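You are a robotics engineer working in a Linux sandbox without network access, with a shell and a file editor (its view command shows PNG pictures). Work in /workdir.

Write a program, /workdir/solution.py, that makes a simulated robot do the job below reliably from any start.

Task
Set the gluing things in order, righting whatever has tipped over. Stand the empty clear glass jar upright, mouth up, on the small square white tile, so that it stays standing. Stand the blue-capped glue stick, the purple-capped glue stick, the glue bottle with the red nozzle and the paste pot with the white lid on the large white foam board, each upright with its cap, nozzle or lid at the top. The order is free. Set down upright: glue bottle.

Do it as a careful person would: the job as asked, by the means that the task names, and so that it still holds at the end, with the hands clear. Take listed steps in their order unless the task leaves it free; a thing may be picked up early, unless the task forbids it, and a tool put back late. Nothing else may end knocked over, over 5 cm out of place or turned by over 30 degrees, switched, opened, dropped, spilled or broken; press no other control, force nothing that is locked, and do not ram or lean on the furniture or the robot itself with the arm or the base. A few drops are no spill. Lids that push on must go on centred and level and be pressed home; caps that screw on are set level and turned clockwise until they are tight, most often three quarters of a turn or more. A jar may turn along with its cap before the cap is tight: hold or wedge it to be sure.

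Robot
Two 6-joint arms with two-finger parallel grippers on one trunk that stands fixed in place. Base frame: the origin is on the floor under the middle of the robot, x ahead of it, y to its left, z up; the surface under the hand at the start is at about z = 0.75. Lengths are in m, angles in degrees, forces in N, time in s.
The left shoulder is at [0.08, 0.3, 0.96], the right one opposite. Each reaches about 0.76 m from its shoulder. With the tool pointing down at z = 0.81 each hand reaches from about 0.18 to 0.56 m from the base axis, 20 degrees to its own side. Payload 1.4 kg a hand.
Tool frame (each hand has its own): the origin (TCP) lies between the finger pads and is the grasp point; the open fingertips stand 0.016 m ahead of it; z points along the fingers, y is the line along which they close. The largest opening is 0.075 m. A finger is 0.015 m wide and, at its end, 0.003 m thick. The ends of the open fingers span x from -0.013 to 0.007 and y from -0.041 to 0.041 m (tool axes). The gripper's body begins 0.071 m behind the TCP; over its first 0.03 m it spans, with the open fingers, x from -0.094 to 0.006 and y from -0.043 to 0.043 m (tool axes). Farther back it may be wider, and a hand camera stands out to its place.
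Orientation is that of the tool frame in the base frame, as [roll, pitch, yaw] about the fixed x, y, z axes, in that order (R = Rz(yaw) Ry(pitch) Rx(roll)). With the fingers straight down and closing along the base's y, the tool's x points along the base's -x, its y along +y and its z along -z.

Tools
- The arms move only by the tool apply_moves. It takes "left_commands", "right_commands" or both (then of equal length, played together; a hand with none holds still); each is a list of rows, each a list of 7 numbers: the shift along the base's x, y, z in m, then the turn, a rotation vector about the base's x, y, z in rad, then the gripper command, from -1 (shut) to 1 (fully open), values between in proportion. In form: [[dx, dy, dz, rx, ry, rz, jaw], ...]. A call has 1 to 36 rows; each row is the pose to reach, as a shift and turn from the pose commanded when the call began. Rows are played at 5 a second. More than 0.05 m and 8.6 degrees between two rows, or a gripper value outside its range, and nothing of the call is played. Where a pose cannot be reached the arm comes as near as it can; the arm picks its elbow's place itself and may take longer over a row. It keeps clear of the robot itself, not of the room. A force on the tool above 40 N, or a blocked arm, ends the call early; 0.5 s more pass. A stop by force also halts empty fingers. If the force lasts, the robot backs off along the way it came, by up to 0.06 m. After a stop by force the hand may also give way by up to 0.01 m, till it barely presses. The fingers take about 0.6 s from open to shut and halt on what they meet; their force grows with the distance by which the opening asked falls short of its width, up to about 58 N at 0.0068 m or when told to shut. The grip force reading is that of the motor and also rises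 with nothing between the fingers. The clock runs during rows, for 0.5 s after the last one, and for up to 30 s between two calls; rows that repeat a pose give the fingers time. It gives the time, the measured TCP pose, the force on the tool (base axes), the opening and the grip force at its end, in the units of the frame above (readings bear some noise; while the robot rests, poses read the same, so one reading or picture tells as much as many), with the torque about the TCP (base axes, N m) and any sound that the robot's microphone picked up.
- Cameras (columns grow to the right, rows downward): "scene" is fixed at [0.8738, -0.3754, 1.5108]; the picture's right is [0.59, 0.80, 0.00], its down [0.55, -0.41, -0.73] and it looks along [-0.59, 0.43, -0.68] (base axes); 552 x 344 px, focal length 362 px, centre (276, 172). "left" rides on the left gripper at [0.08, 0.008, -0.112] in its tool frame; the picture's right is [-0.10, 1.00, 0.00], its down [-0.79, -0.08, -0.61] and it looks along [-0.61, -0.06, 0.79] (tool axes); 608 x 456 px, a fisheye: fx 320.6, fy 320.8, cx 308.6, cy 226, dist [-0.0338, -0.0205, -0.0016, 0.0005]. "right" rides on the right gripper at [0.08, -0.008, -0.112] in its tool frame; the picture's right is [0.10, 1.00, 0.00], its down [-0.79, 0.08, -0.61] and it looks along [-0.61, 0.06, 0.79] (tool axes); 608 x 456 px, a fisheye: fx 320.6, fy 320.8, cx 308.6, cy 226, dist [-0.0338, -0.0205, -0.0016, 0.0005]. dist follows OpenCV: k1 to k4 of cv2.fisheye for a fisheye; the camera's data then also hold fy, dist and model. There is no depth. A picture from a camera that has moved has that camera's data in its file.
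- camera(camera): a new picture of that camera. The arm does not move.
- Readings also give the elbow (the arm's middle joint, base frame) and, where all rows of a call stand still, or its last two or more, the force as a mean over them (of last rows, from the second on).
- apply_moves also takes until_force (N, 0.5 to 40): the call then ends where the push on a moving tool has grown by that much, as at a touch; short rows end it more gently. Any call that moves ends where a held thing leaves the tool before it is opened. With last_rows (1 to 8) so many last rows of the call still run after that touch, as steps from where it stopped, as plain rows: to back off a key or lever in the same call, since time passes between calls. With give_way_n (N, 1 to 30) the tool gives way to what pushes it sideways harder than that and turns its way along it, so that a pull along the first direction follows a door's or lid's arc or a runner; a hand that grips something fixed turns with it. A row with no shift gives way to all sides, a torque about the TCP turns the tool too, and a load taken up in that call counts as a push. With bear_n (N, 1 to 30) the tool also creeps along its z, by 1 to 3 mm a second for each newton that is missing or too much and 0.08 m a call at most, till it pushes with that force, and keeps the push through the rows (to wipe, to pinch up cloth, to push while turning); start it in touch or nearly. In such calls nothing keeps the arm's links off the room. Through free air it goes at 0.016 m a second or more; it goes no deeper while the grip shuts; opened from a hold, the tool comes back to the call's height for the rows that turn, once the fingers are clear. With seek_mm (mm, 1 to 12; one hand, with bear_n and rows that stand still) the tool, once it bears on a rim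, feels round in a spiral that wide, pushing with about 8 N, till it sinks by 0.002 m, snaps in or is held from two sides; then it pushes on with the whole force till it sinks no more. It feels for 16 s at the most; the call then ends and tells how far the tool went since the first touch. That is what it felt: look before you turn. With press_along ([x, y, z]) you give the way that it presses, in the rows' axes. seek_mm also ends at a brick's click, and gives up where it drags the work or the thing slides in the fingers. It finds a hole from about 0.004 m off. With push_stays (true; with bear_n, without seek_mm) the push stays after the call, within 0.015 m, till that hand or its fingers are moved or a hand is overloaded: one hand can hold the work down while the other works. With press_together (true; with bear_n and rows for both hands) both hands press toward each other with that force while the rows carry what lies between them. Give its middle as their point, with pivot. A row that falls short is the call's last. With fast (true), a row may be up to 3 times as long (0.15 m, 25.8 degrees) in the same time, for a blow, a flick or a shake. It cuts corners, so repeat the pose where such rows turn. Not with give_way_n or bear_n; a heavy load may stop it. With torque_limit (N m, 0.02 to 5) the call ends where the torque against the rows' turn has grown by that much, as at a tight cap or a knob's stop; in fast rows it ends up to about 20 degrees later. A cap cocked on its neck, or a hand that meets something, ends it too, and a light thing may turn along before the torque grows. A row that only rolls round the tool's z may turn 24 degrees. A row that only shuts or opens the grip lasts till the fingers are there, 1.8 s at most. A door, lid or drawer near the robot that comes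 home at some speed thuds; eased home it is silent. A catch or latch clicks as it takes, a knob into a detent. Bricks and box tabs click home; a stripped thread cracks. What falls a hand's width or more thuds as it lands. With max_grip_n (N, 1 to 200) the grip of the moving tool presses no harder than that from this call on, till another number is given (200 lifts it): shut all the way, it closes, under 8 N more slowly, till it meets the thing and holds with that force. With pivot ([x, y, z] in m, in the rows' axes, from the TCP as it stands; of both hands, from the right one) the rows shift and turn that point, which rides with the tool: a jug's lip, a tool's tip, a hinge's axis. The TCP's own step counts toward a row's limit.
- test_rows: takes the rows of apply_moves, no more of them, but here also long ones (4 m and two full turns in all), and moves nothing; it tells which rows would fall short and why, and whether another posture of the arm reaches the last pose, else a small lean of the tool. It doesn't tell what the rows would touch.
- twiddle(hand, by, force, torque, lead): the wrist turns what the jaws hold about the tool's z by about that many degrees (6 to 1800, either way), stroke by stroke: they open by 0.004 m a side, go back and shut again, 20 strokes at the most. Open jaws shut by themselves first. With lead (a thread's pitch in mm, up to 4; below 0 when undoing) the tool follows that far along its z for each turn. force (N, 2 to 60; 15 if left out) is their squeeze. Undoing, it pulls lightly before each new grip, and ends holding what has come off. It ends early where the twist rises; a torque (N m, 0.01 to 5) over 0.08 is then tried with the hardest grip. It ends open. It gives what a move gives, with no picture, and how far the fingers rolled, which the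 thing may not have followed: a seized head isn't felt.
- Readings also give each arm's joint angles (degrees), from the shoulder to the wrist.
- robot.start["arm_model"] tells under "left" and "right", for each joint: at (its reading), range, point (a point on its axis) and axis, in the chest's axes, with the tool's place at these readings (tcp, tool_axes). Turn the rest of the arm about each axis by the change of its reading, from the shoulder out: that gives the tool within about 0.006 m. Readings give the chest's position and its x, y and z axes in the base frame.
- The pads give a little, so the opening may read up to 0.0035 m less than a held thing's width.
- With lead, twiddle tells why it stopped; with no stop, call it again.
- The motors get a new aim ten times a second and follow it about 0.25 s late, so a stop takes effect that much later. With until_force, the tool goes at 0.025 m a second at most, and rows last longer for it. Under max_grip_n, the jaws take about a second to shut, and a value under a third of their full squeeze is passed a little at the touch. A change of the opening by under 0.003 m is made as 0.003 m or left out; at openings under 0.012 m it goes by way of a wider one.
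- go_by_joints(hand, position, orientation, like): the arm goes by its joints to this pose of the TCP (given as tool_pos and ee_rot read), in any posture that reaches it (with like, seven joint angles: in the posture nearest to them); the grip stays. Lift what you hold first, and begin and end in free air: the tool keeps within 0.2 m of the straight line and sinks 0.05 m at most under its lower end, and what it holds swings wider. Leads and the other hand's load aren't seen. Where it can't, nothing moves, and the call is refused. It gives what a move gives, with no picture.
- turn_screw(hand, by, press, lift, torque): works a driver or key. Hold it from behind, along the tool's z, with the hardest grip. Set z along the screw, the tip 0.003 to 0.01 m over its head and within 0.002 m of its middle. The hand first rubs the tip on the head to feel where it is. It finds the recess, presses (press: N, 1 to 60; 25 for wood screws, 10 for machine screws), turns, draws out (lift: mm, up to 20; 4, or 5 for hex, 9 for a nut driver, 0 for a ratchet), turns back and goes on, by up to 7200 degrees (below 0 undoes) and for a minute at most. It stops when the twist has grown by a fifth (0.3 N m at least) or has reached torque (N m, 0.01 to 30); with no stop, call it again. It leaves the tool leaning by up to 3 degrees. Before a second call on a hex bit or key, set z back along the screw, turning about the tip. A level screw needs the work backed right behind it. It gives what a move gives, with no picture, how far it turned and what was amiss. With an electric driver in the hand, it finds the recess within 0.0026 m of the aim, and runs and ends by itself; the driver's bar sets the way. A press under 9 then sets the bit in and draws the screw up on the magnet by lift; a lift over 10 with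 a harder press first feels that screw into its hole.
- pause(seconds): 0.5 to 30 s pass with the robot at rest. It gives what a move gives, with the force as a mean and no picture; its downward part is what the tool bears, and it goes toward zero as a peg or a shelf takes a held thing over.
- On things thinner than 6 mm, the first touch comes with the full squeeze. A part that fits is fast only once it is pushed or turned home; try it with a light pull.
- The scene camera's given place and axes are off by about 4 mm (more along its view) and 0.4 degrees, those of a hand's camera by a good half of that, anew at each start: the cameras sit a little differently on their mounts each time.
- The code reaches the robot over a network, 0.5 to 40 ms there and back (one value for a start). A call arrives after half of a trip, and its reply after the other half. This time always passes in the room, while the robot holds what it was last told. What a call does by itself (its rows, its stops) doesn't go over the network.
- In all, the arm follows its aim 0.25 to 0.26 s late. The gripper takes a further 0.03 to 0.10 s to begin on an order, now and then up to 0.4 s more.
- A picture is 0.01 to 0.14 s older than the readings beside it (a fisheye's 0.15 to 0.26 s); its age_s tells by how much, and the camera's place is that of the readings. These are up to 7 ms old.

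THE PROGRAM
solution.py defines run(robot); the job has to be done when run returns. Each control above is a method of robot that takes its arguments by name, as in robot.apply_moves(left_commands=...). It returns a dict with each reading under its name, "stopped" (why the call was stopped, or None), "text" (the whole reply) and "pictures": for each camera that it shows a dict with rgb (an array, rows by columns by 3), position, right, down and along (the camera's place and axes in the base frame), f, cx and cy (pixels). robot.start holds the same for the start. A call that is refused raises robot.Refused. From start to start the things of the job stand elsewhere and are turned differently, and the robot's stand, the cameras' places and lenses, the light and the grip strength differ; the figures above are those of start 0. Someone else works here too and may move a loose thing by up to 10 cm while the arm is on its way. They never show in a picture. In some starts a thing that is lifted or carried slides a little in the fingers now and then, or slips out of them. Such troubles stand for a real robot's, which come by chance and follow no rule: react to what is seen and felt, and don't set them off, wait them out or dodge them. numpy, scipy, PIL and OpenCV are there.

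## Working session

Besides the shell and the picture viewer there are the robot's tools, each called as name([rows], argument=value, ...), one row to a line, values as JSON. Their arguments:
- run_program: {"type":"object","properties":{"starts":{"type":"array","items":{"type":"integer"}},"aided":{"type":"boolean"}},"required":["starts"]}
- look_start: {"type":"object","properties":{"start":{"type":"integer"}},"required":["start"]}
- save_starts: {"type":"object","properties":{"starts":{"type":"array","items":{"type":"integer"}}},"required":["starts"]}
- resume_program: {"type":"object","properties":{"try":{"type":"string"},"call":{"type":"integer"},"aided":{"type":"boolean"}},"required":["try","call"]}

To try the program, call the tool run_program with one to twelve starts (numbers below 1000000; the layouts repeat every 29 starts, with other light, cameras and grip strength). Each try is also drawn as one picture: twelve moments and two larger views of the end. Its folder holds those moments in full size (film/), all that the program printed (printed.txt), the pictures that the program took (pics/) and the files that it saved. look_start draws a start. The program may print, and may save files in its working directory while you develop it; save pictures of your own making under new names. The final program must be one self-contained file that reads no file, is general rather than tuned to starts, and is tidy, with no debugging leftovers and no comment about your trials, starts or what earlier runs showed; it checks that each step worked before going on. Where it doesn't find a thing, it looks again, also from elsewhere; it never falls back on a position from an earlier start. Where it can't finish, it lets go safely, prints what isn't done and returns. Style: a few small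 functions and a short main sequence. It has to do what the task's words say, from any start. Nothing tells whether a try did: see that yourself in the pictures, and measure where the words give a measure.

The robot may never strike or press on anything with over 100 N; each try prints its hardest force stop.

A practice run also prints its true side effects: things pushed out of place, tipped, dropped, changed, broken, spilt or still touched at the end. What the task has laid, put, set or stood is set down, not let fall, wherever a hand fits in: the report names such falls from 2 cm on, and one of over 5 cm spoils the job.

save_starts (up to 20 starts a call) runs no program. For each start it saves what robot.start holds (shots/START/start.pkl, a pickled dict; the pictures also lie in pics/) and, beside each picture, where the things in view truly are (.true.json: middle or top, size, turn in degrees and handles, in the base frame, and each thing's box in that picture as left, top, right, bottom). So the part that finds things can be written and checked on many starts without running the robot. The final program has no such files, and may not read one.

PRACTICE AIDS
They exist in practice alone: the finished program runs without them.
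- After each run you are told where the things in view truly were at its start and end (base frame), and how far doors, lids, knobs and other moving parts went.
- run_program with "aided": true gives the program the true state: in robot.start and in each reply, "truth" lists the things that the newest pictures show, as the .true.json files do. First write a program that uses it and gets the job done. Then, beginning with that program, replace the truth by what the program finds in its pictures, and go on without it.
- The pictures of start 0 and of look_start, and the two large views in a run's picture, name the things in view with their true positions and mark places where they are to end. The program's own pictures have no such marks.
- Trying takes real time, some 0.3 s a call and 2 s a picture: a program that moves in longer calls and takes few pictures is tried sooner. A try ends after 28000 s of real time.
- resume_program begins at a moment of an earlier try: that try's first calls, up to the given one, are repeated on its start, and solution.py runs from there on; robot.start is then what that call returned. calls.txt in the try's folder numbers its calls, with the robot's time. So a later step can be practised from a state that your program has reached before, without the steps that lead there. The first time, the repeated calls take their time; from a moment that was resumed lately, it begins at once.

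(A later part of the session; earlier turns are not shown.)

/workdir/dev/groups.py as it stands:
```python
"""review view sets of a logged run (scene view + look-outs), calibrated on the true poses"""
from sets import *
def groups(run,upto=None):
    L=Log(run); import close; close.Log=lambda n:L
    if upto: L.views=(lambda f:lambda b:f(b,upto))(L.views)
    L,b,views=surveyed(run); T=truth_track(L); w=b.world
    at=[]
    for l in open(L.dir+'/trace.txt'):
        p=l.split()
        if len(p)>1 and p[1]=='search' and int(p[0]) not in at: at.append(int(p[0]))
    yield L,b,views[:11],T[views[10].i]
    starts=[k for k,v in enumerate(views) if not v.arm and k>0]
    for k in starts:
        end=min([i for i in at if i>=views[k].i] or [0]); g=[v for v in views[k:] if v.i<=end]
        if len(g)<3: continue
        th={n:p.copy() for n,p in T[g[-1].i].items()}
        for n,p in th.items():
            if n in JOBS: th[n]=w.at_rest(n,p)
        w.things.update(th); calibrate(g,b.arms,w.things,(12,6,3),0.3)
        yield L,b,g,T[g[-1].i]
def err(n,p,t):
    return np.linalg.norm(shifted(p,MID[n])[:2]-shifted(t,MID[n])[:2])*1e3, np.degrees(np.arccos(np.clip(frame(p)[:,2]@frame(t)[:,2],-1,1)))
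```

```bash
cd /workdir/dev && cat tracer.py tail.py stage.py edit.py rep.py story.py; cat tload.py; ls; ls ../; ls ../runs 2>/dev/null | tail -5
```

```text
TRACE = []
def trace(*a):
    def f(v):
        if isinstance(v, np.ndarray) and v.shape == (6,): return '(%.4f %.4f %.4f h%.1f t%.1f l%.0f)' % (*v[:3], *(v[3:] / DEG))
        if isinstance(v, np.ndarray): return np.array2string(v, precision=2, suppress_small=True)
        return '%.4g' % v if isinstance(v, float) else str(v)
    TRACE.append(' '.join(map(f, a)))
    TRACE_TO(TRACE[-1])
TRACE_TO = print


# ================= development only
import pickle, time, traceback
class Recorder:
    def __init__(self, robot):
        self._r, self.start, self.Refused = robot, robot.start, robot.Refused
        self.log = [('start', {}, self.strip(robot.start))]
        self.truth = robot.start.get('truth')
    def strip(self, r):
        r = dict(r)
        r['pictures'] = {c: {k: v for k, v in p.items() if k != 'rgb'} for c, p in (r.get('pictures') or {}).items()}
        return r
    def __getattr__(self, name):
        def call(**kw):
            r = getattr(self._r, name)(**kw)
            self.log.append((name, kw, self.strip(r)))
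            if r.get('stopped'): trace('STOP', r['stopped'])
            return r
        return call
    def save(self):
        pickle.dump(self.log, open('log.pkl', 'wb'))
_run = run
def run(robot):
    global TRACE_TO
    robot = Recorder(robot)
    out = open('trace.txt', 'w')
    TRACE_TO = lambda s: out.write('%d %s\n' % (len(robot.log) - 1, s))
    try:
        _run(robot)
    except Exception:
        print(traceback.format_exc()[-400:])
    finally:
        robot.save(); out.close()


# ================= development only: lay a thing down to practise righting it
import zlib
_convey = Bench.convey
def convey(self, plan, way):
    _convey(self, plan, way)
    if not hasattr(self, 'staged'):
        k = zlib.crc32(self.robot.start['pictures']['scene']['rgb'].tobytes())
        self.staged = [['blue stick', 'bottle'], ['purple stick', 'paste pot']][k % 2]; self.count = {}
    self.count[plan.name] = self.count.get(plan.name, 0) + 1
    if plan.name in self.staged and self.count[plan.name] == (1 if plan.name != 'purple stick' else 2):
        arm = plan.arm; a = (30 if plan.name == 'bottle' else 62) * DEG
        c = arm.pose + np.array([[0, 0, 0.005, 0, a, 0], [0, 0, 0.005, 0, -a, 0], [0, 0, 0.005, 0, 0, a], [0, 0, 0.005, 0, 0, -a]])
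        cost = pose_cost(self.world, arm, c, plan.name); back = arm.pose
        trace('STAGE', plan.name, cost)
        try: arm.move(c[cost.argmin()], 0.1)
        except Trouble: pass
        arm.set_jaw(1.0); arm.move(shifted(back, up=0.05), 0.1)
        raise Trouble('staged')
Bench.convey = convey
def sub(path, pairs):
    s=open(path).read()
    for a,b in pairs:
        assert s.count(a)==1,(path,a,s.count(a))
        s=s.replace(a,b)
    open(path,'w').write(s)
"""rep.py 011 : compact report of runs"""
import sys,glob,re,pickle,numpy as np
for d in sorted(sum([glob.glob('/workdir/runs/%s*'%a) for a in sys.argv[1:]],[])):
    T=[l.rstrip().split(' ',1) for l in open(d+'/trace.txt')]; T=[(int(a[0]),a[1]) for a in T if a[0].isdigit() and len(a)>1]
    P=lambda s:[np.array([float(x.lstrip('htl')) for x in g.split()]) for g in re.findall(r'\((.*?)\)',s)]
    out=[];low=[];held=[];st=[]
    for i,s in T:
        w=s.split(); nm=re.match(r'\w+ ([a-z ]+?) ?(\(|True|False|left|right|\d|$)',s); nm=nm[1].split()[0][:4] if nm else ''
        if w[0]=='plan': p=P(s); out.append('%d:%s/%s%.0f'%(i,nm,'L' if ' left ' in s else 'R',float(re.search(r'(left|right) (\S+)',s)[2])))
        if w[0] in('TROUBLE','STOP'): out.append('[%d %s]'%(i,s[:70]))
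        if w[0]=='sight' and float(w[-1])<0.42: low.append('%d:%s %.2f'%(i,nm,float(w[-1])))
        if w[0]=='search':
            sc=np.array(re.search(r'\[(.*?)(\]|$)',s)[1].split(),float); near='True' in s; k=int(re.search(r'(True|False) (\d+)',s)[2])
            if sc.max()<0.55 or (near and k): low.append('%d:S%s%s %.2f'%(i,nm,'*' if near and k else '',sc.max()))
        if w[0]=='mouth' and abs(float(w[1]))<0.6: low.append('%d:mouth %s'%(i,w[1]))
        if w[0]=='held':
            pass
        if w[0]=='slide' and (float(w[-4])>0 or float(w[-3])<0.4): held.append('%d:%s %smm %.2f/%.2f'%(i,nm,w[-4],float(w[-3]),float(w[-2])))
        if w[0]=='settle': st.append(float(w[1]))
    print(d[14:],' '.join(out)); low and print('   low',', '.join(low)); held and print('   held',', '.join(held))
    st=np.array(st); print('   settles %d, over tol %d, max %.1f'%((st<1.5).sum(),(st>=1.5).sum(),st.max())) if len(st) else 0
"""story.py RUN [from [to]] : trace merged with changes of the truth"""
import sys,pickle,numpy as np
d='/workdir/runs/'+sys.argv[1]; log=pickle.load(open(d+'/log.pkl','rb')); lo=int(sys.argv[2]) if len(sys.argv)>2 else 0; hi=int(sys.argv[3]) if len(sys.argv)>3 else 1e9
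tr={}
for l in open(d+'/trace.txt'):
    i,_,s=l.rstrip().partition(' ')
    if i.isdigit(): tr.setdefault(int(i),[]).append(s)
last={}
for i,(m,kw,r) in enumerate(log):
    for t in r.get('truth') or []:
        n=t['name']
        if n in('rinsing jar','drip tile','white glue bottle','foam base board','glue stick','paste pot','paint pot') and 'centre' in t:
            v=np.r_[t['centre'],t.get('tilt',0)/1e3]; L=last.setdefault(n,[])
            if not any(abs(v-u).max()<0.0009 for u in L):
                if n=='glue stick': L.append(v)
                else: L[:]=[v]
                if lo<=i<=hi and i>0: print(i,'      TRUE',n,t['centre'],'yaw',t['yaw'],'tilt',t.get('tilt'),'foot',t['foot_top_z'][0])
    if lo<=i<=hi:
        for s in tr.get(i,[]): print(i,s[:175])
"""whole job with ideal arms in a logged world, things moved / fallen at random: do the plans and routes hold?"""
from tfeas import *
import collections
class A:
    def __init__(s,side): s.side=side; s.sign=1 if side=='left' else -1; s.pose=np.array([0.28,0.56*s.sign,1.02,0.5*s.sign,155*DEG,0]); s.opening=0.075; s.length=0
    def follow(s,w,v,**k): s.length+=progress(w)[-1]; s.pose=w[-1]+rng.normal(size=6)*[.001,.001,.001,.004,.004,.004]
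    def move(s,g,*a,**k): s.follow(np.array([s.pose,g]),0)
    def settle(s,g): pass
class B(Bench):
    def __init__(s,w): s.world=w; s.things=w.things; s.arms=[A('left'),A('right')]; s.setbacks=dict.fromkeys(JOBS,0); s.top=0
    def look(s,arm=None): return None
    def take(s,plan):
        s.plan=plan; h=hand_for(plan.source,plan.tilt,plan.grip); travel(s.world,plan.arm,shifted(h,-HOVER)); plan.arm.move(h); plan.arm.opening=plan.grip.width
        hand=plan.arm.pose; s.things[plan.name]=np.r_[plan.source[:3],hand[3],plan.source[4],hand[5]]
    def convey(s,plan,way):
        low=max(to_world(carried(s.things[plan.name],plan.arm.pose,p),skin(plan.name))[:,2].min() for p in way)-TABLE; s.top=max(s.top,low)
        Bench.convey(s,plan,way)
    def aim(s,plan,view): return plan.target
    def set_down(s,arm,above,drop): arm.move(shifted(above,up=-LIFT))
    def give_up(s,plan): pass
    def confirm(s,n,v,g): return g
core.slide=lambda *a:(0,1)
run=sys.argv[1]; L,b,views=world(run); w=b.world; th0=dict(w.things); rng=np.random.default_rng(int(run.split('start')[1])); res=collections.Counter(); tops=[]
for t in range(int(sys.argv[2])):
    w.things.update(th0); bb=B(w); what=''
    if t:
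        n=list(JOBS)[rng.integers(4)] if t%2 else 'jar'
        for _ in range(200):
            a=rng.random()*7; q=th0[n].copy(); m=middle(q); m[:2]+=rng.uniform(.04,.1)*np.array([np.cos(a),np.sin(a)]); q[3]=rng.uniform(-3.14,3.14); q[:3]=m; q=shifted(q,-0.044)
            pts=to_world(q,skin(n))
            if w.gaps(pts+[0,0,0.008],0,n).min()>0.008 and (w.height(pts)<TABLE+0.001).all(): w.things[n]=q; what=n+d(q); break
    for n in JOBS:
        for k in range(4):
            if bb.is_done(n): break
            try: bb.transfer(n)
            except Trouble as e: res[str(e)]+=1; print(run,t,what,'|',n,k,e); break
        else: print(run,t,what,n,'never'); res['never']+=1
        res['moves']+=k
    tops.append(bb.top)
print(run,dict(res),'highest carry',np.round(np.percentile(tops,[50,100])*1e3))
all.py
build.sh
calls.py
carve.py
carve2.py
close.py
colour.py
common.py
core.py
edit.py
errmodel.py
fric.py
fric2.py
groups.py
kin.py
lay.py
look.py
mock.py
old
p1_geometry.py
p2_vision.py
p3_plan.py
p4_find.py
p5_job.py
perview.pkl
pics.py
posefit.py
rep.py
replay.py
rscore.py
selfcal.py
sets.py
shapes.py
slides.py
stack.py
stage.py
story.py
t1.py
t2.py
t3.py
t4.py
t5.py
t6.py
tail.py
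tbeam.py
tbody.py
tcal.py
tclose.py
tconf.py
tconf2.py
tconf3.py
tfeas.py
tfind.py
tflex.py
tflex2.py
tflex3.py
tflex4.py
tflex5.py
tfree.py
tfree2.py
tgroups.py
theld.py
tjar.py
tlens.py
tload.py
tload0.py
tmaps.py
tmodel.py
tmodel2.py
tmouth.py
tper.py
tplan.py
tpot.py
tracer.py
troute.py
tscore.py
tsearch.py
tsight.py
tslide.py
tstripe.py
tsupp.py
tsurv.py
ttips.py
ttrue.py
tz.py
tzoom.py
vcase.py
vclose.py
vgroup.py
vmap.py
vs.py
vtrue.py
vzoom.py
dev
pics
runs
shots
solution.py
start0
view
015_start24
015_start25
015_start26
015_start27
015_start28
```

```bash
cd /workdir/dev; cat tgroups.py tconf2.py tconf3.py
```

```text
"""search in logged view sets, with and without the stripes: score, error (mm, deg) and the best wrong score"""
from groups import *
seen=set(); S=dict(STRIPES); names=sys.argv[3].split(',') if len(sys.argv)>3 else S
for L,b,g,T in groups(sys.argv[1],int(sys.argv[2])):
    for n in names:
        key=(n,tuple(np.round(T[n][:2],2)))
        if key in seen or not any(np.isfinite(v.covering({}).sample('solid',middle(T[n])[None])).all() for v in g if v.arm): continue
        seen.add(key); out=[]; keep=b.things[n]
        for on in 0,1:
            STRIPES.clear(); STRIPES.update(S if on else {})
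            if g[0].i<10: b.things.pop(n,None)
            else: b.things[n]=np.r_[middle(keep)[:2]+[.05,.03],TABLE,0,0,0]
            TRACE.clear(); p,s=search(b.world,g,n,g[0].i>10); sc=np.array(TRACE[-1].split('[')[1].strip(']').split(),float)
            out.append('%s %.2f err %3.0f %3.0f'%('up ' if is_upright(p) else 'LIE',s,*err(n,p,T[n]))+' '+str(np.sort(sc)[::-1][1:4]))
        b.things[n]=keep
        print(sys.argv[1][9:],g[0].i,len(g),n.ljust(13),'up ' if is_upright(T[n]) else 'LIE','|',' | '.join(out),flush=True)
from tconf import *
R={}; rng=np.random.default_rng(0)
def scores(V,n,g):
    sp=list(STANDING if is_upright(g) and n in JOBS else LYING); sp[2]=0.005
    p=refit(V,n,g,(14,7,3),sp); q=refit(V[-1:],n,p,(5,3),sp)
    return p,[likeness(V[-1:],n,p[None],bl,0.35)[0] for bl in (0,0.001,0.002,0.003)]+[likeness(V[-1:],n,q[None],0,0.35)[0]]
for run in sys.argv[2:]:
    L,b,views=surveyed(run); V=lambda i:[v for v in views if v.i<=i and v.arm][-1]; TT=things_at(L,b); T=truth_track(L); prev=None
    for i,n,P in traced(L):
        if prev and prev[1]==n and i-prev[0]<9 and len(vs)<3 and np.linalg.norm(P[0][:2]-prev[2][:2])<0.001: vs=vs+[V(i)]
        else: vs=[V(i)]
        prev=i,n,P[1]
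        if n not in SUPPORTS and np.linalg.norm(middle(P[1])-middle(T[i][n]))>0.035: continue
        th=TT[i,n]; p,s=scores([v.covering(th,but=n) for v in vs],n,P[0])
        a=rng.random()*7; g=P[1]+np.r_[0.07*np.cos(a),0.07*np.sin(a),0,0,0,0]
        _,f=scores([vs[-1].covering({**th,n:g},but=n)],n,g)
        R.setdefault((n,len(vs)),[]).append((s,f,run[4:]+':%d'%i))
pickle.dump(R,open(sys.argv[1],'wb'))
import pickle,sys,numpy as np
np.set_printoptions(precision=2,suppress=True,linewidth=220)
R={}
for f in sys.argv[1:]:
    for k,v in pickle.load(open(f,'rb')).items(): R.setdefault((k[0].replace('blue ','').replace('purple ',''),k[1]),[]).extend(v)
for k,r in sorted(R.items()):
    s=np.array([x[0] for x in r]); f=np.array([x[1] for x in r]); print(k,len(r),'min',s.min(0),'p15',np.percentile(s,15,axis=0),'| false med',np.median(f,0),'p90',np.percentile(f,90,axis=0),r[s[:,2].argmin()][2])
```

```bash
cd /workdir/dev && mkdir -p old/ctx8 && cp p[1-5]_*.py old/ctx8/ && cd ../runs && for d in 01[1-5]_*; do grep -B1 "has moved" $d/trace.txt | grep search | sed "s/^/$d /" | cut -c1-200; done; echo; for d in 01[3-5]_*; do echo -n "$d: "; grep " mouth " $d/trace.txt | awk '{printf "%s:%.2f ", $1, $3}'; echo; done; cat ../dev/tpot.py | head -40; cat ../dev/groups.py
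```

```text
013_start13 264 search jar True 2 (0.4067 0.3911 0.7500 h-0.0 t-0.0 l-0) [ 0.46  0.23  0.68 -0.06  0.15 -0.02  0.17  0.39  0.03]
015_start25 276 search jar True 5 (0.4158 0.4016 0.7830 h101.8 t90.0 l0) [0.31 0.36 0.13 0.23 0.3  0.83 0.31 0.25 0.21]
015_start28 300 search jar True 4 (0.4484 0.2313 0.7500 h-0.0 t0.0 l0) [ 0.47  0.22 -0.04  0.28  0.62  0.39  0.46  0.04 -0.04]
015_start28 320 search jar True 5 (0.4384 0.4136 0.7830 h135.6 t90.0 l0) [ 0.07 -0.11  0.31  0.43  0.27  0.81  0.4   0.24  0.26]

013_start1: 46:0.30 218:0.31 267:0.21 
013_start10: 47:0.82 219:0.63 245:1.09 
013_start11: 44:1.84 244:0.89 306:1.82 346:1.85 
013_start13: 46:2.05 227:1.16 281:-0.55 304:-0.34 
013_start14: 45:1.30 213:1.13 253:0.45 
013_start15: 45:1.46 276:0.63 322:0.49 
014_start16: 44:1.75 373:0.81 420:-0.03 443:2.30 
014_start17: 46:1.16 348:0.68 389:0.08 
014_start18: 45:2.37 357:1.06 406:1.17 
014_start19: 46:2.00 416:1.24 458:0.23 568:2.35 692:2.42 813:2.48 938:2.38 1062:2.36 1165:2.46 1408:0.24 
015_start20: 46:1.47 256:0.99 277:1.64 
015_start21: 49:0.47 235:1.02 278:-0.55 296:1.18 
015_start22: 47:1.35 234:0.90 275:0.25 
015_start24: 45:1.66 209:1.68 269:-0.04 292:2.65 
015_start25: 46:1.01 213:1.01 255:-0.26 273:0.49 294:0.44 448:3.12 
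015_start26: 46:1.14 295:1.06 337:0.18 
015_start27: 46:1.63 227:1.05 273:0.04 
015_start28: 45:1.74 261:0.84 317:1.22 338:1.14 
from groups import *
n='paste pot'
def parts(V,p):
    out=[]; keep=SHAPES[n]
    for sel in ([0],[1,2]):
        SHAPES[n]=[keep[k] for k in sel]; S=STRIPES.pop(n); out.append(likeness(V,n,p[None])[0]); STRIPES[n]=S
    SHAPES[n]=keep
    return '%s total %.2f white %.2f solid %.2f stripe %.2f'%(d(p),likeness(V,n,p[None])[0],*out,stripe(V,n,p[None])[0])
for run,upto,first,h in (('014_start16',300,198,-27),('014_start19',300,240,-85),('014_start16',760,425,214),('014_start16',760,676,214)):
  for L,b,g,T in groups(run,upto):
    if abs(g[0].i-first)>5: continue
    c=shifted(T[n],0.025); p=shifted(np.r_[c[:2],b.world.floor(c[None,:3])[0]+0.026,h*DEG,np.pi/2,0],-0.025); b.things[n]=p
    V=[v.covering(b.things,but=n) for v in g]; print(run,g[0].i,len(g)); print('  true ',parts(V,p)); q=refit(V,n,p); print('  refit',parts(V,q))
    u=refit(V,n,np.r_[c[:2],p[2]-0.026,0,0,0]); print('  up   ',parts(V,u))
    P,step=candidates(b.world,V,n,middle(p),0.22,1); dd=np.linalg.norm(to_world(P,skin(n)[::16])-to_world(q,skin(n)[::16]),axis=-1).max(-1); sc=likeness(V,n,P,0.7*step)
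    k=dd.argmin(); print('  nearest candidate %.0f mm, coarse %.2f rank %d; best coarse %.2f'%(dd[k]*1e3,sc[k],(sc>sc[k]).sum(),sc.max()),d(P[sc.argmax()]))
    break
"""review view sets of a logged run (scene view + look-outs), calibrated on the true poses"""
from sets import *
def groups(run,upto=None):
    L=Log(run); import close; close.Log=lambda n:L
    if upto: L.views=(lambda f:lambda b:f(b,upto))(L.views)
    L,b,views=surveyed(run); T=truth_track(L); w=b.world
    at=[]
    for l in open(L.dir+'/trace.txt'):
        p=l.split()
        if len(p)>1 and p[1]=='search' and int(p[0]) not in at: at.append(int(p[0]))
    yield L,b,views[:11],T[views[10].i]
    starts=[k for k,v in enumerate(views) if not v.arm and k>0]
    for k in starts:
        end=min([i for i in at if i>=views[k].i] or [0]); g=[v for v in views[k:] if v.i<=end]
        if len(g)<3: continue
        th={n:p.copy() for n,p in T[g[-1].i].items()}
        for n,p in th.items():
            if n in JOBS: th[n]=w.at_rest(n,p)
        w.things.update(th); calibrate(g,b.arms,w.things,(12,6,3),0.3)
        yield L,b,g,T[g[-1].i]
def err(n,p,t):
    return np.linalg.norm(shifted(p,MID[n])[:2]-shifted(t,MID[n])[:2])*1e3, np.degrees(np.arccos(np.clip(frame(p)[:,2]@frame(t)[:,2],-1,1)))
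```

```bash
cd /workdir/dev && python rep.py 015 | cut -c1-900; cat replay.py sets.py tconf.py | head -120
```

```text
015_start20 46:blue/R2 81:purp/R2 118:past/R4 [131 TROUBLE the hand fell short of its pose] 157:past/R4 [169 TROUBLE the hand fell short of its pose] 194:bott/R2 244:jar/L12 [260 STOP stopped in row 6 (left hand): the held thing left the tool; the c] [263 TROUBLE stopped in row 6 (left hand): the held thing left the tool; th] 277:jar/L12 323:jar/L5 [338 STOP stopped in row 6 (left hand): the held thing left the tool; the c] [341 TROUBLE stopped in row 6 (left hand): the held thing left the tool; th] 359:past/R5 399:jar/L2
   low 277:Sjar* 0.83, 359:Sjar* 0.74, 371:past 0.33
   held 379:past 27mm 0.50/0.04
   settles 46, over tol 58, max 17.7
015_start21 49:blue/R2 85:purp/L2 129:past/R4 176:bott/L1 216:jar/L14 267:jar/L6 [279 TROUBLE the jar seems to lie the other way round] 296:jar/L5 [352 TROUBLE row 1 steps farther than a row can; nothing moved] [370 TROUBLE row 1 steps farther than a row can; nothing moved] 409:jar/L2
   low 49:mouth 0.467, 137:past 0.36, 140:past 0.22, 147:past 0.22, 278:mouth -0.5531, 322:tile 0.27
   held 164:past 5mm 0.50/0.07
   settles 47, over tol 58, max 9.5
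015_start22 47:blue/R2 89:purp/R2 129:past/R4 177:bott/L1 218:jar/L13 264:jar/L6
   low 275:mouth 0.2496
   settles 38, over tol 61, max 11.7
015_start24 45:blue/R2 81:purp/R2 116:past/R4 154:bott/L2 196:jar/L11 244:jar/R4 [270 TROUBLE the jar seems to lie the other way round] 292:jar/R4
   low 130:past 0.39, 265:jar 0.15, 269:mouth -0.03883
   held 330:jar 0mm 0.34/0.24
   settles 43, over tol 63, max 13.6
015_start25 46:blue/R2 81:purp/R2 118:past/L4 154:bott/L1 198:jar/L12 244:jar/L4 [256 TROUBLE the jar seems to lie the other way round] 273:jar/L4 [276 TROUBLE the jar has moved] 294:jar/L4 448:past/R3016 [448 TROUBLE no hand can get at the paste pot] 510:jar/L5 [552 TROUBLE the jar is not where it was expected] 637:past/R3016 [637 TROUBLE no hand can get at the paste pot]
   low 133:past 0.31, 255:mouth -0.2572, 273:mouth 0.4924, 276:Sjar* 0.83, 294:mouth 0.4374, 408:Spast 0.50, 428:Spast 0.44, 448:Spast 0.42, 448:Sjar* 0.70, 460:Spast* 0.46, 470:Spast* 0.50, 490:Spast 0.35, 510:Spast 0.40, 522:jar 0.38, 552:jar 0.16, 571:Spast 0.52, 597:Spast 0.40, 617:Spast 0.43, 637:Spast 0.42, 649:Spast* 0.49, 659:Spast* 0.49, 679:Spast 0.42, 699:Spast 0.43
   held 230:jar 0mm 0.28/0.18, 326:jar 22mm 0.13/-0.01, 345:jar 0mm 0.29/0.19, 349:jar 0mm 0.27/0.17, 532:jar 1mm 0.39/0.23
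   settles 52, over tol 65, max 13.6
015_start26 46:blue/R2 92:purp/R3 139:past/L4 [161 STOP stopped in row 4 (left hand): the held thing left the tool; the c] [164 TROUBLE stopped in row 4 (left hand): the held thing left the tool; th] 190:past/R19 [212 STOP stopped in row 12 (right hand): the held thing left the tool; the] [215 TROUBLE stopped in row 12 (right hand): the held thing left the tool; ] 233:bott/L2 278:jar/L12 323:jar/L4 375:past/R4
   low 104:purp 0.23, 190:Spast* 0.64, 196:past 0.38, 199:past 0.40, 202:past 0.28, 233:Spast* 1.03, 337:mouth 0.1804, 375:jar 0.39
   held 160:past 29mm 0.27/0.06, 265:bott 3mm 0.66/0.23
   settles 50, over tol 88, max 11.7
015_start27 46:blue/R2 95:purp/R2 133:past/R4 166:bott/R2 210:jar/L12 258:jar/R5
   low 166:past 0.38, 200:boar 0.38, 273:mouth 0.03841
   held 302:jar 18mm 0.20/0.05
   settles 43, over tol 58, max 11.4
015_start28 45:blue/R2 84:purp/R2117 [84 TROUBLE no hand can get at the purple stick] 106:purp/R2203 [106 TROUBLE no hand can get at the purple stick] 127:past/L4 [148 TROUBLE the paste pot is not where it was expected] 173:past/L4 213:bott/R2 249:jar/L12 297:jar/L4 [300 TROUBLE the jar has moved] 317:jar/L4 [320 TROUBLE the jar has moved] 338:purp/R5 388:jar/L6
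   low 147:past 0.09, 177:Spast* 0.58, 190:past 0.19, 218:Sbott* 0.71, 240:boar 0.38, 300:Sjar* 0.62, 317:Sjar* 0.83, 320:Sjar* 0.81, 388:purp 0.41
   held 270:jar 26mm 0.22/0.03, 280:jar 1mm 0.47/0.35, 379:purp 1mm 0.70/0.40
   settles 43, over tol 67, max 12.4
import os; os.environ["OMP_NUM_THREADS"]=os.environ["OPENBLAS_NUM_THREADS"]="1"
import sys,time
from lay import *
from core import *
import core
from tplan import d
class Log:
    """runs/<name>: entries (method, kwargs, reply), pictures filled in from pics/"""
    def __init__(s,name):
        s.dir='/workdir/runs/'+name; s.log=pickle.load(open(s.dir+'/log.pkl','rb')); s.start=s.log[0][2]; s.n=int(name.split('start')[1])
        s.files=dict(zip([i for i,e in enumerate(s.log) if e[0]=='camera'],sorted(glob.glob(s.dir+'/pics/*.png'),key=lambda f:int(os.path.basename(f).split('_')[0]))[3:]))
        s.truth0=poses(truth(s.n%29))
    def picture(s,i):
        cam=s.log[i][1]['camera']; p=dict(s.log[i][2]['pictures'][cam]); p['rgb']=cv2.imread(s.files[i])[:,:,::-1].copy(); return cam,p
    def views(s,b,upto=None):
        out=[]
        for i,(m,kw,r) in enumerate(s.log[:upto]):
            if 'left_tool_pos' in r:
                for a in b.arms: a.note(r)
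            if m=='camera':
                cam,p=s.picture(i); v=View(p,{'left':b.arms[0],'right':b.arms[1]}.get(cam),b.arms); v.rgb=p['rgb']; v.i=i; v.truth=r.get('truth'); out.append(v)
        return out
def draw(v,things,col=(0,255,0),img=None):
    img=v.rgb[:,:,::-1].copy() if img is None else img
    for n,p in things.items():
        for part in SHAPES[n]:
            pts,_,L=outline(part,p[None],v.eye)
            for q in v.project(pts[0][L[0]!=0]):
                if abs(q).max()<2000: cv2.circle(img,(int(round(q[0])),int(round(q[1]))),0,col,-1)
    return img
def sheet(imgs,path,cols=4,scale=1):
    imgs=[cv2.copyMakeBorder(i,0,456-i.shape[0],0,608-i.shape[1],0) for i in imgs]
    while len(imgs)%cols: imgs.append(0*imgs[0])
    im=np.vstack([np.hstack(imgs[i:i+cols]) for i in range(0,len(imgs),cols)])
    cv2.imwrite('/workdir/view/'+path,cv2.resize(im,None,fx=scale,fy=scale,interpolation=cv2.INTER_AREA))
"""view sets of logged runs with the true poses in the program's frame"""
from close import *
from tcal import pinned
np.set_printoptions(precision=2,suppress=True,linewidth=220)
TN={'jar':'rinsing jar','bottle':'white glue bottle','paste pot':'paste pot','paint pot':'paint pot','tile':'drip tile'}
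MID={'jar':0.044,'bottle':0.0875,'paste pot':0.025,'paint pot':0.025,'tile':0.003,'blue stick':0.041,'purple stick':0.041}
def truth_track(L):
    """true poses after each call"""
    cur={k:v.copy() for k,v in L.truth0.items()}; out=[]
    for m,kw,r in L.log:
        for t in r.get('truth') or []:
            if 'centre' not in t: continue
            c=np.array(t['centre']); n={v:k for k,v in TN.items()}.get(t['name'])
            if t['name']=='glue stick': n=min(('blue stick','purple stick'),key=lambda k:np.linalg.norm(shifted(cur[k],0.041)[:3]-c)+0*0) if not STICK.get(tuple(c)) else STICK[tuple(c)]
            if n is None: continue
            if t['name']=='glue stick':
                others=[np.array(u['centre']) for u in r['truth'] if u['name']=='glue stick' and 'centre' in u and u is not t and np.linalg.norm(np.array(u['centre'])-c)>0.005]
                dist=lambda k,q:np.linalg.norm(shifted(cur[k],0.041)[:3]-q)
                if dist(n,c)>0.002:
                    for o in others:
                        for k,j in (('blue stick','purple stick'),('purple stick','blue stick')):
                            if dist(k,o)<0.003: n=j
            tilt=np.radians(t.get('tilt',0)); p=np.r_[c,np.radians(t['yaw']+(0 if n=='tile' else 90)),0 if tilt<0.15 else tilt,0]
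            cur[n]=shifted(p,-MID[n])
        out.append(dict(cur))
    return out
STICK={}
def prepared(run):
    L=Log(run); b=Bench(L); views=L.views(b); f='/tmp/cal_%s.pkl'%run
    if not os.path.exists(f):
        L2,b2,v2=surveyed(run); pinned(v2[:11],b2.arms,L.truth0)
        pickle.dump(([(a.offsets,a.camera) for a in b2.arms],[v.error for v in v2[:11]]),open(f,'wb'))
    A,E=pickle.load(open(f,'rb'))
    for a,(o,c) in zip(b.arms,A): a.offsets,a.camera=o,c
    for k,v in enumerate(views): v.place(E[k] if k<11 else np.zeros(6) if v.arm else E[0])
    T=truth_track(L); sights={i-0 for i,n,P in traced(L)} if os.path.exists(L.dir+'/trace.txt') else set()
    groups=[views[:11]]; g=[]
    for v in views[11:]+[None]:
        if v is None or v.i in sights or not v.arm:
            if len(g)>2: groups.append(g)
            g=[v] if v is not None and not v.arm else []
        else: g.append(v)
    return L,b,views,T,groups
RUNS=['008_start2','008_start5','008_start9','008_start23','009_start0','009_start2','010_start0','010_start1','010_start3','010_start5']
if __name__=='__main__':
    for run in RUNS:
        L,b,views,T,groups=prepared(run); print(run,[(g[0].i,len(g)) for g in groups])
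from sets import *
def things_at(L,b):
    """replay of the program's belief, from the trace"""
    import re; T=dict(b.things); out={}
    for l in open(L.dir+'/trace.txt'):
        m=re.match(r'(\d+) (sight|search) ([a-z ]+?) (\(|True|False)',l)
        if not m: continue
        P=[np.array([float(x.lstrip('htl')) for x in g.split()]+[0])[:6]*[1,1,1,DEG,DEG,DEG] for g in re.findall(r'\((.*?)\)',l)]
        if m[2]=='sight' and m[3] not in SUPPORTS: T[m[3]]=P[0]
        out[int(m[1]),m[3]]=dict(T)
    return out
if __name__=='__main__':
  R={}; rng=np.random.default_rng(0)
  for run in sys.argv[1:]:
    L,b,views=surveyed(run); V=lambda i:[v for v in views if v.i<=i and v.arm][-1]; TT=things_at(L,b); T=truth_track(L)
    for i,n,P in traced(L):
        if n not in SUPPORTS and np.linalg.norm(middle(P[1])-middle(T[i][n]))>0.03 and n!='jar': continue
        th=TT[i,n]; sp=STANDING if is_upright(P[0]) and n in JOBS else LYING
        v=[V(i).covering(th,but=n)]; s=likeness(v,n,refit(v,n,P[1],(7,3),sp)[None],unseen=0.35)[0]
        a=rng.random()*7; g=P[1]+np.r_[0.07*np.cos(a),0.07*np.sin(a),0,0,0,0]; v=[V(i).covering({**th,n:g,**({'paint pot':P[1]} if 0 else {})},but=n)]
        f=likeness(v,n,refit(v,n,g,(14,7,3),sp)[None],unseen=0.35)[0]
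        R.setdefault(n,[]).append((s,f,run[2:]+':%d'%i))
  for n,r in R.items():
    s,f=np.array([x[:2] for x in r]).T; print(n,len(r),'true',np.percentile(s,[0,5,25,50]),'false',np.percentile(f,[25,50,75,95]),[x[2].replace('start','') for x in r if x[0]<0.28])
```

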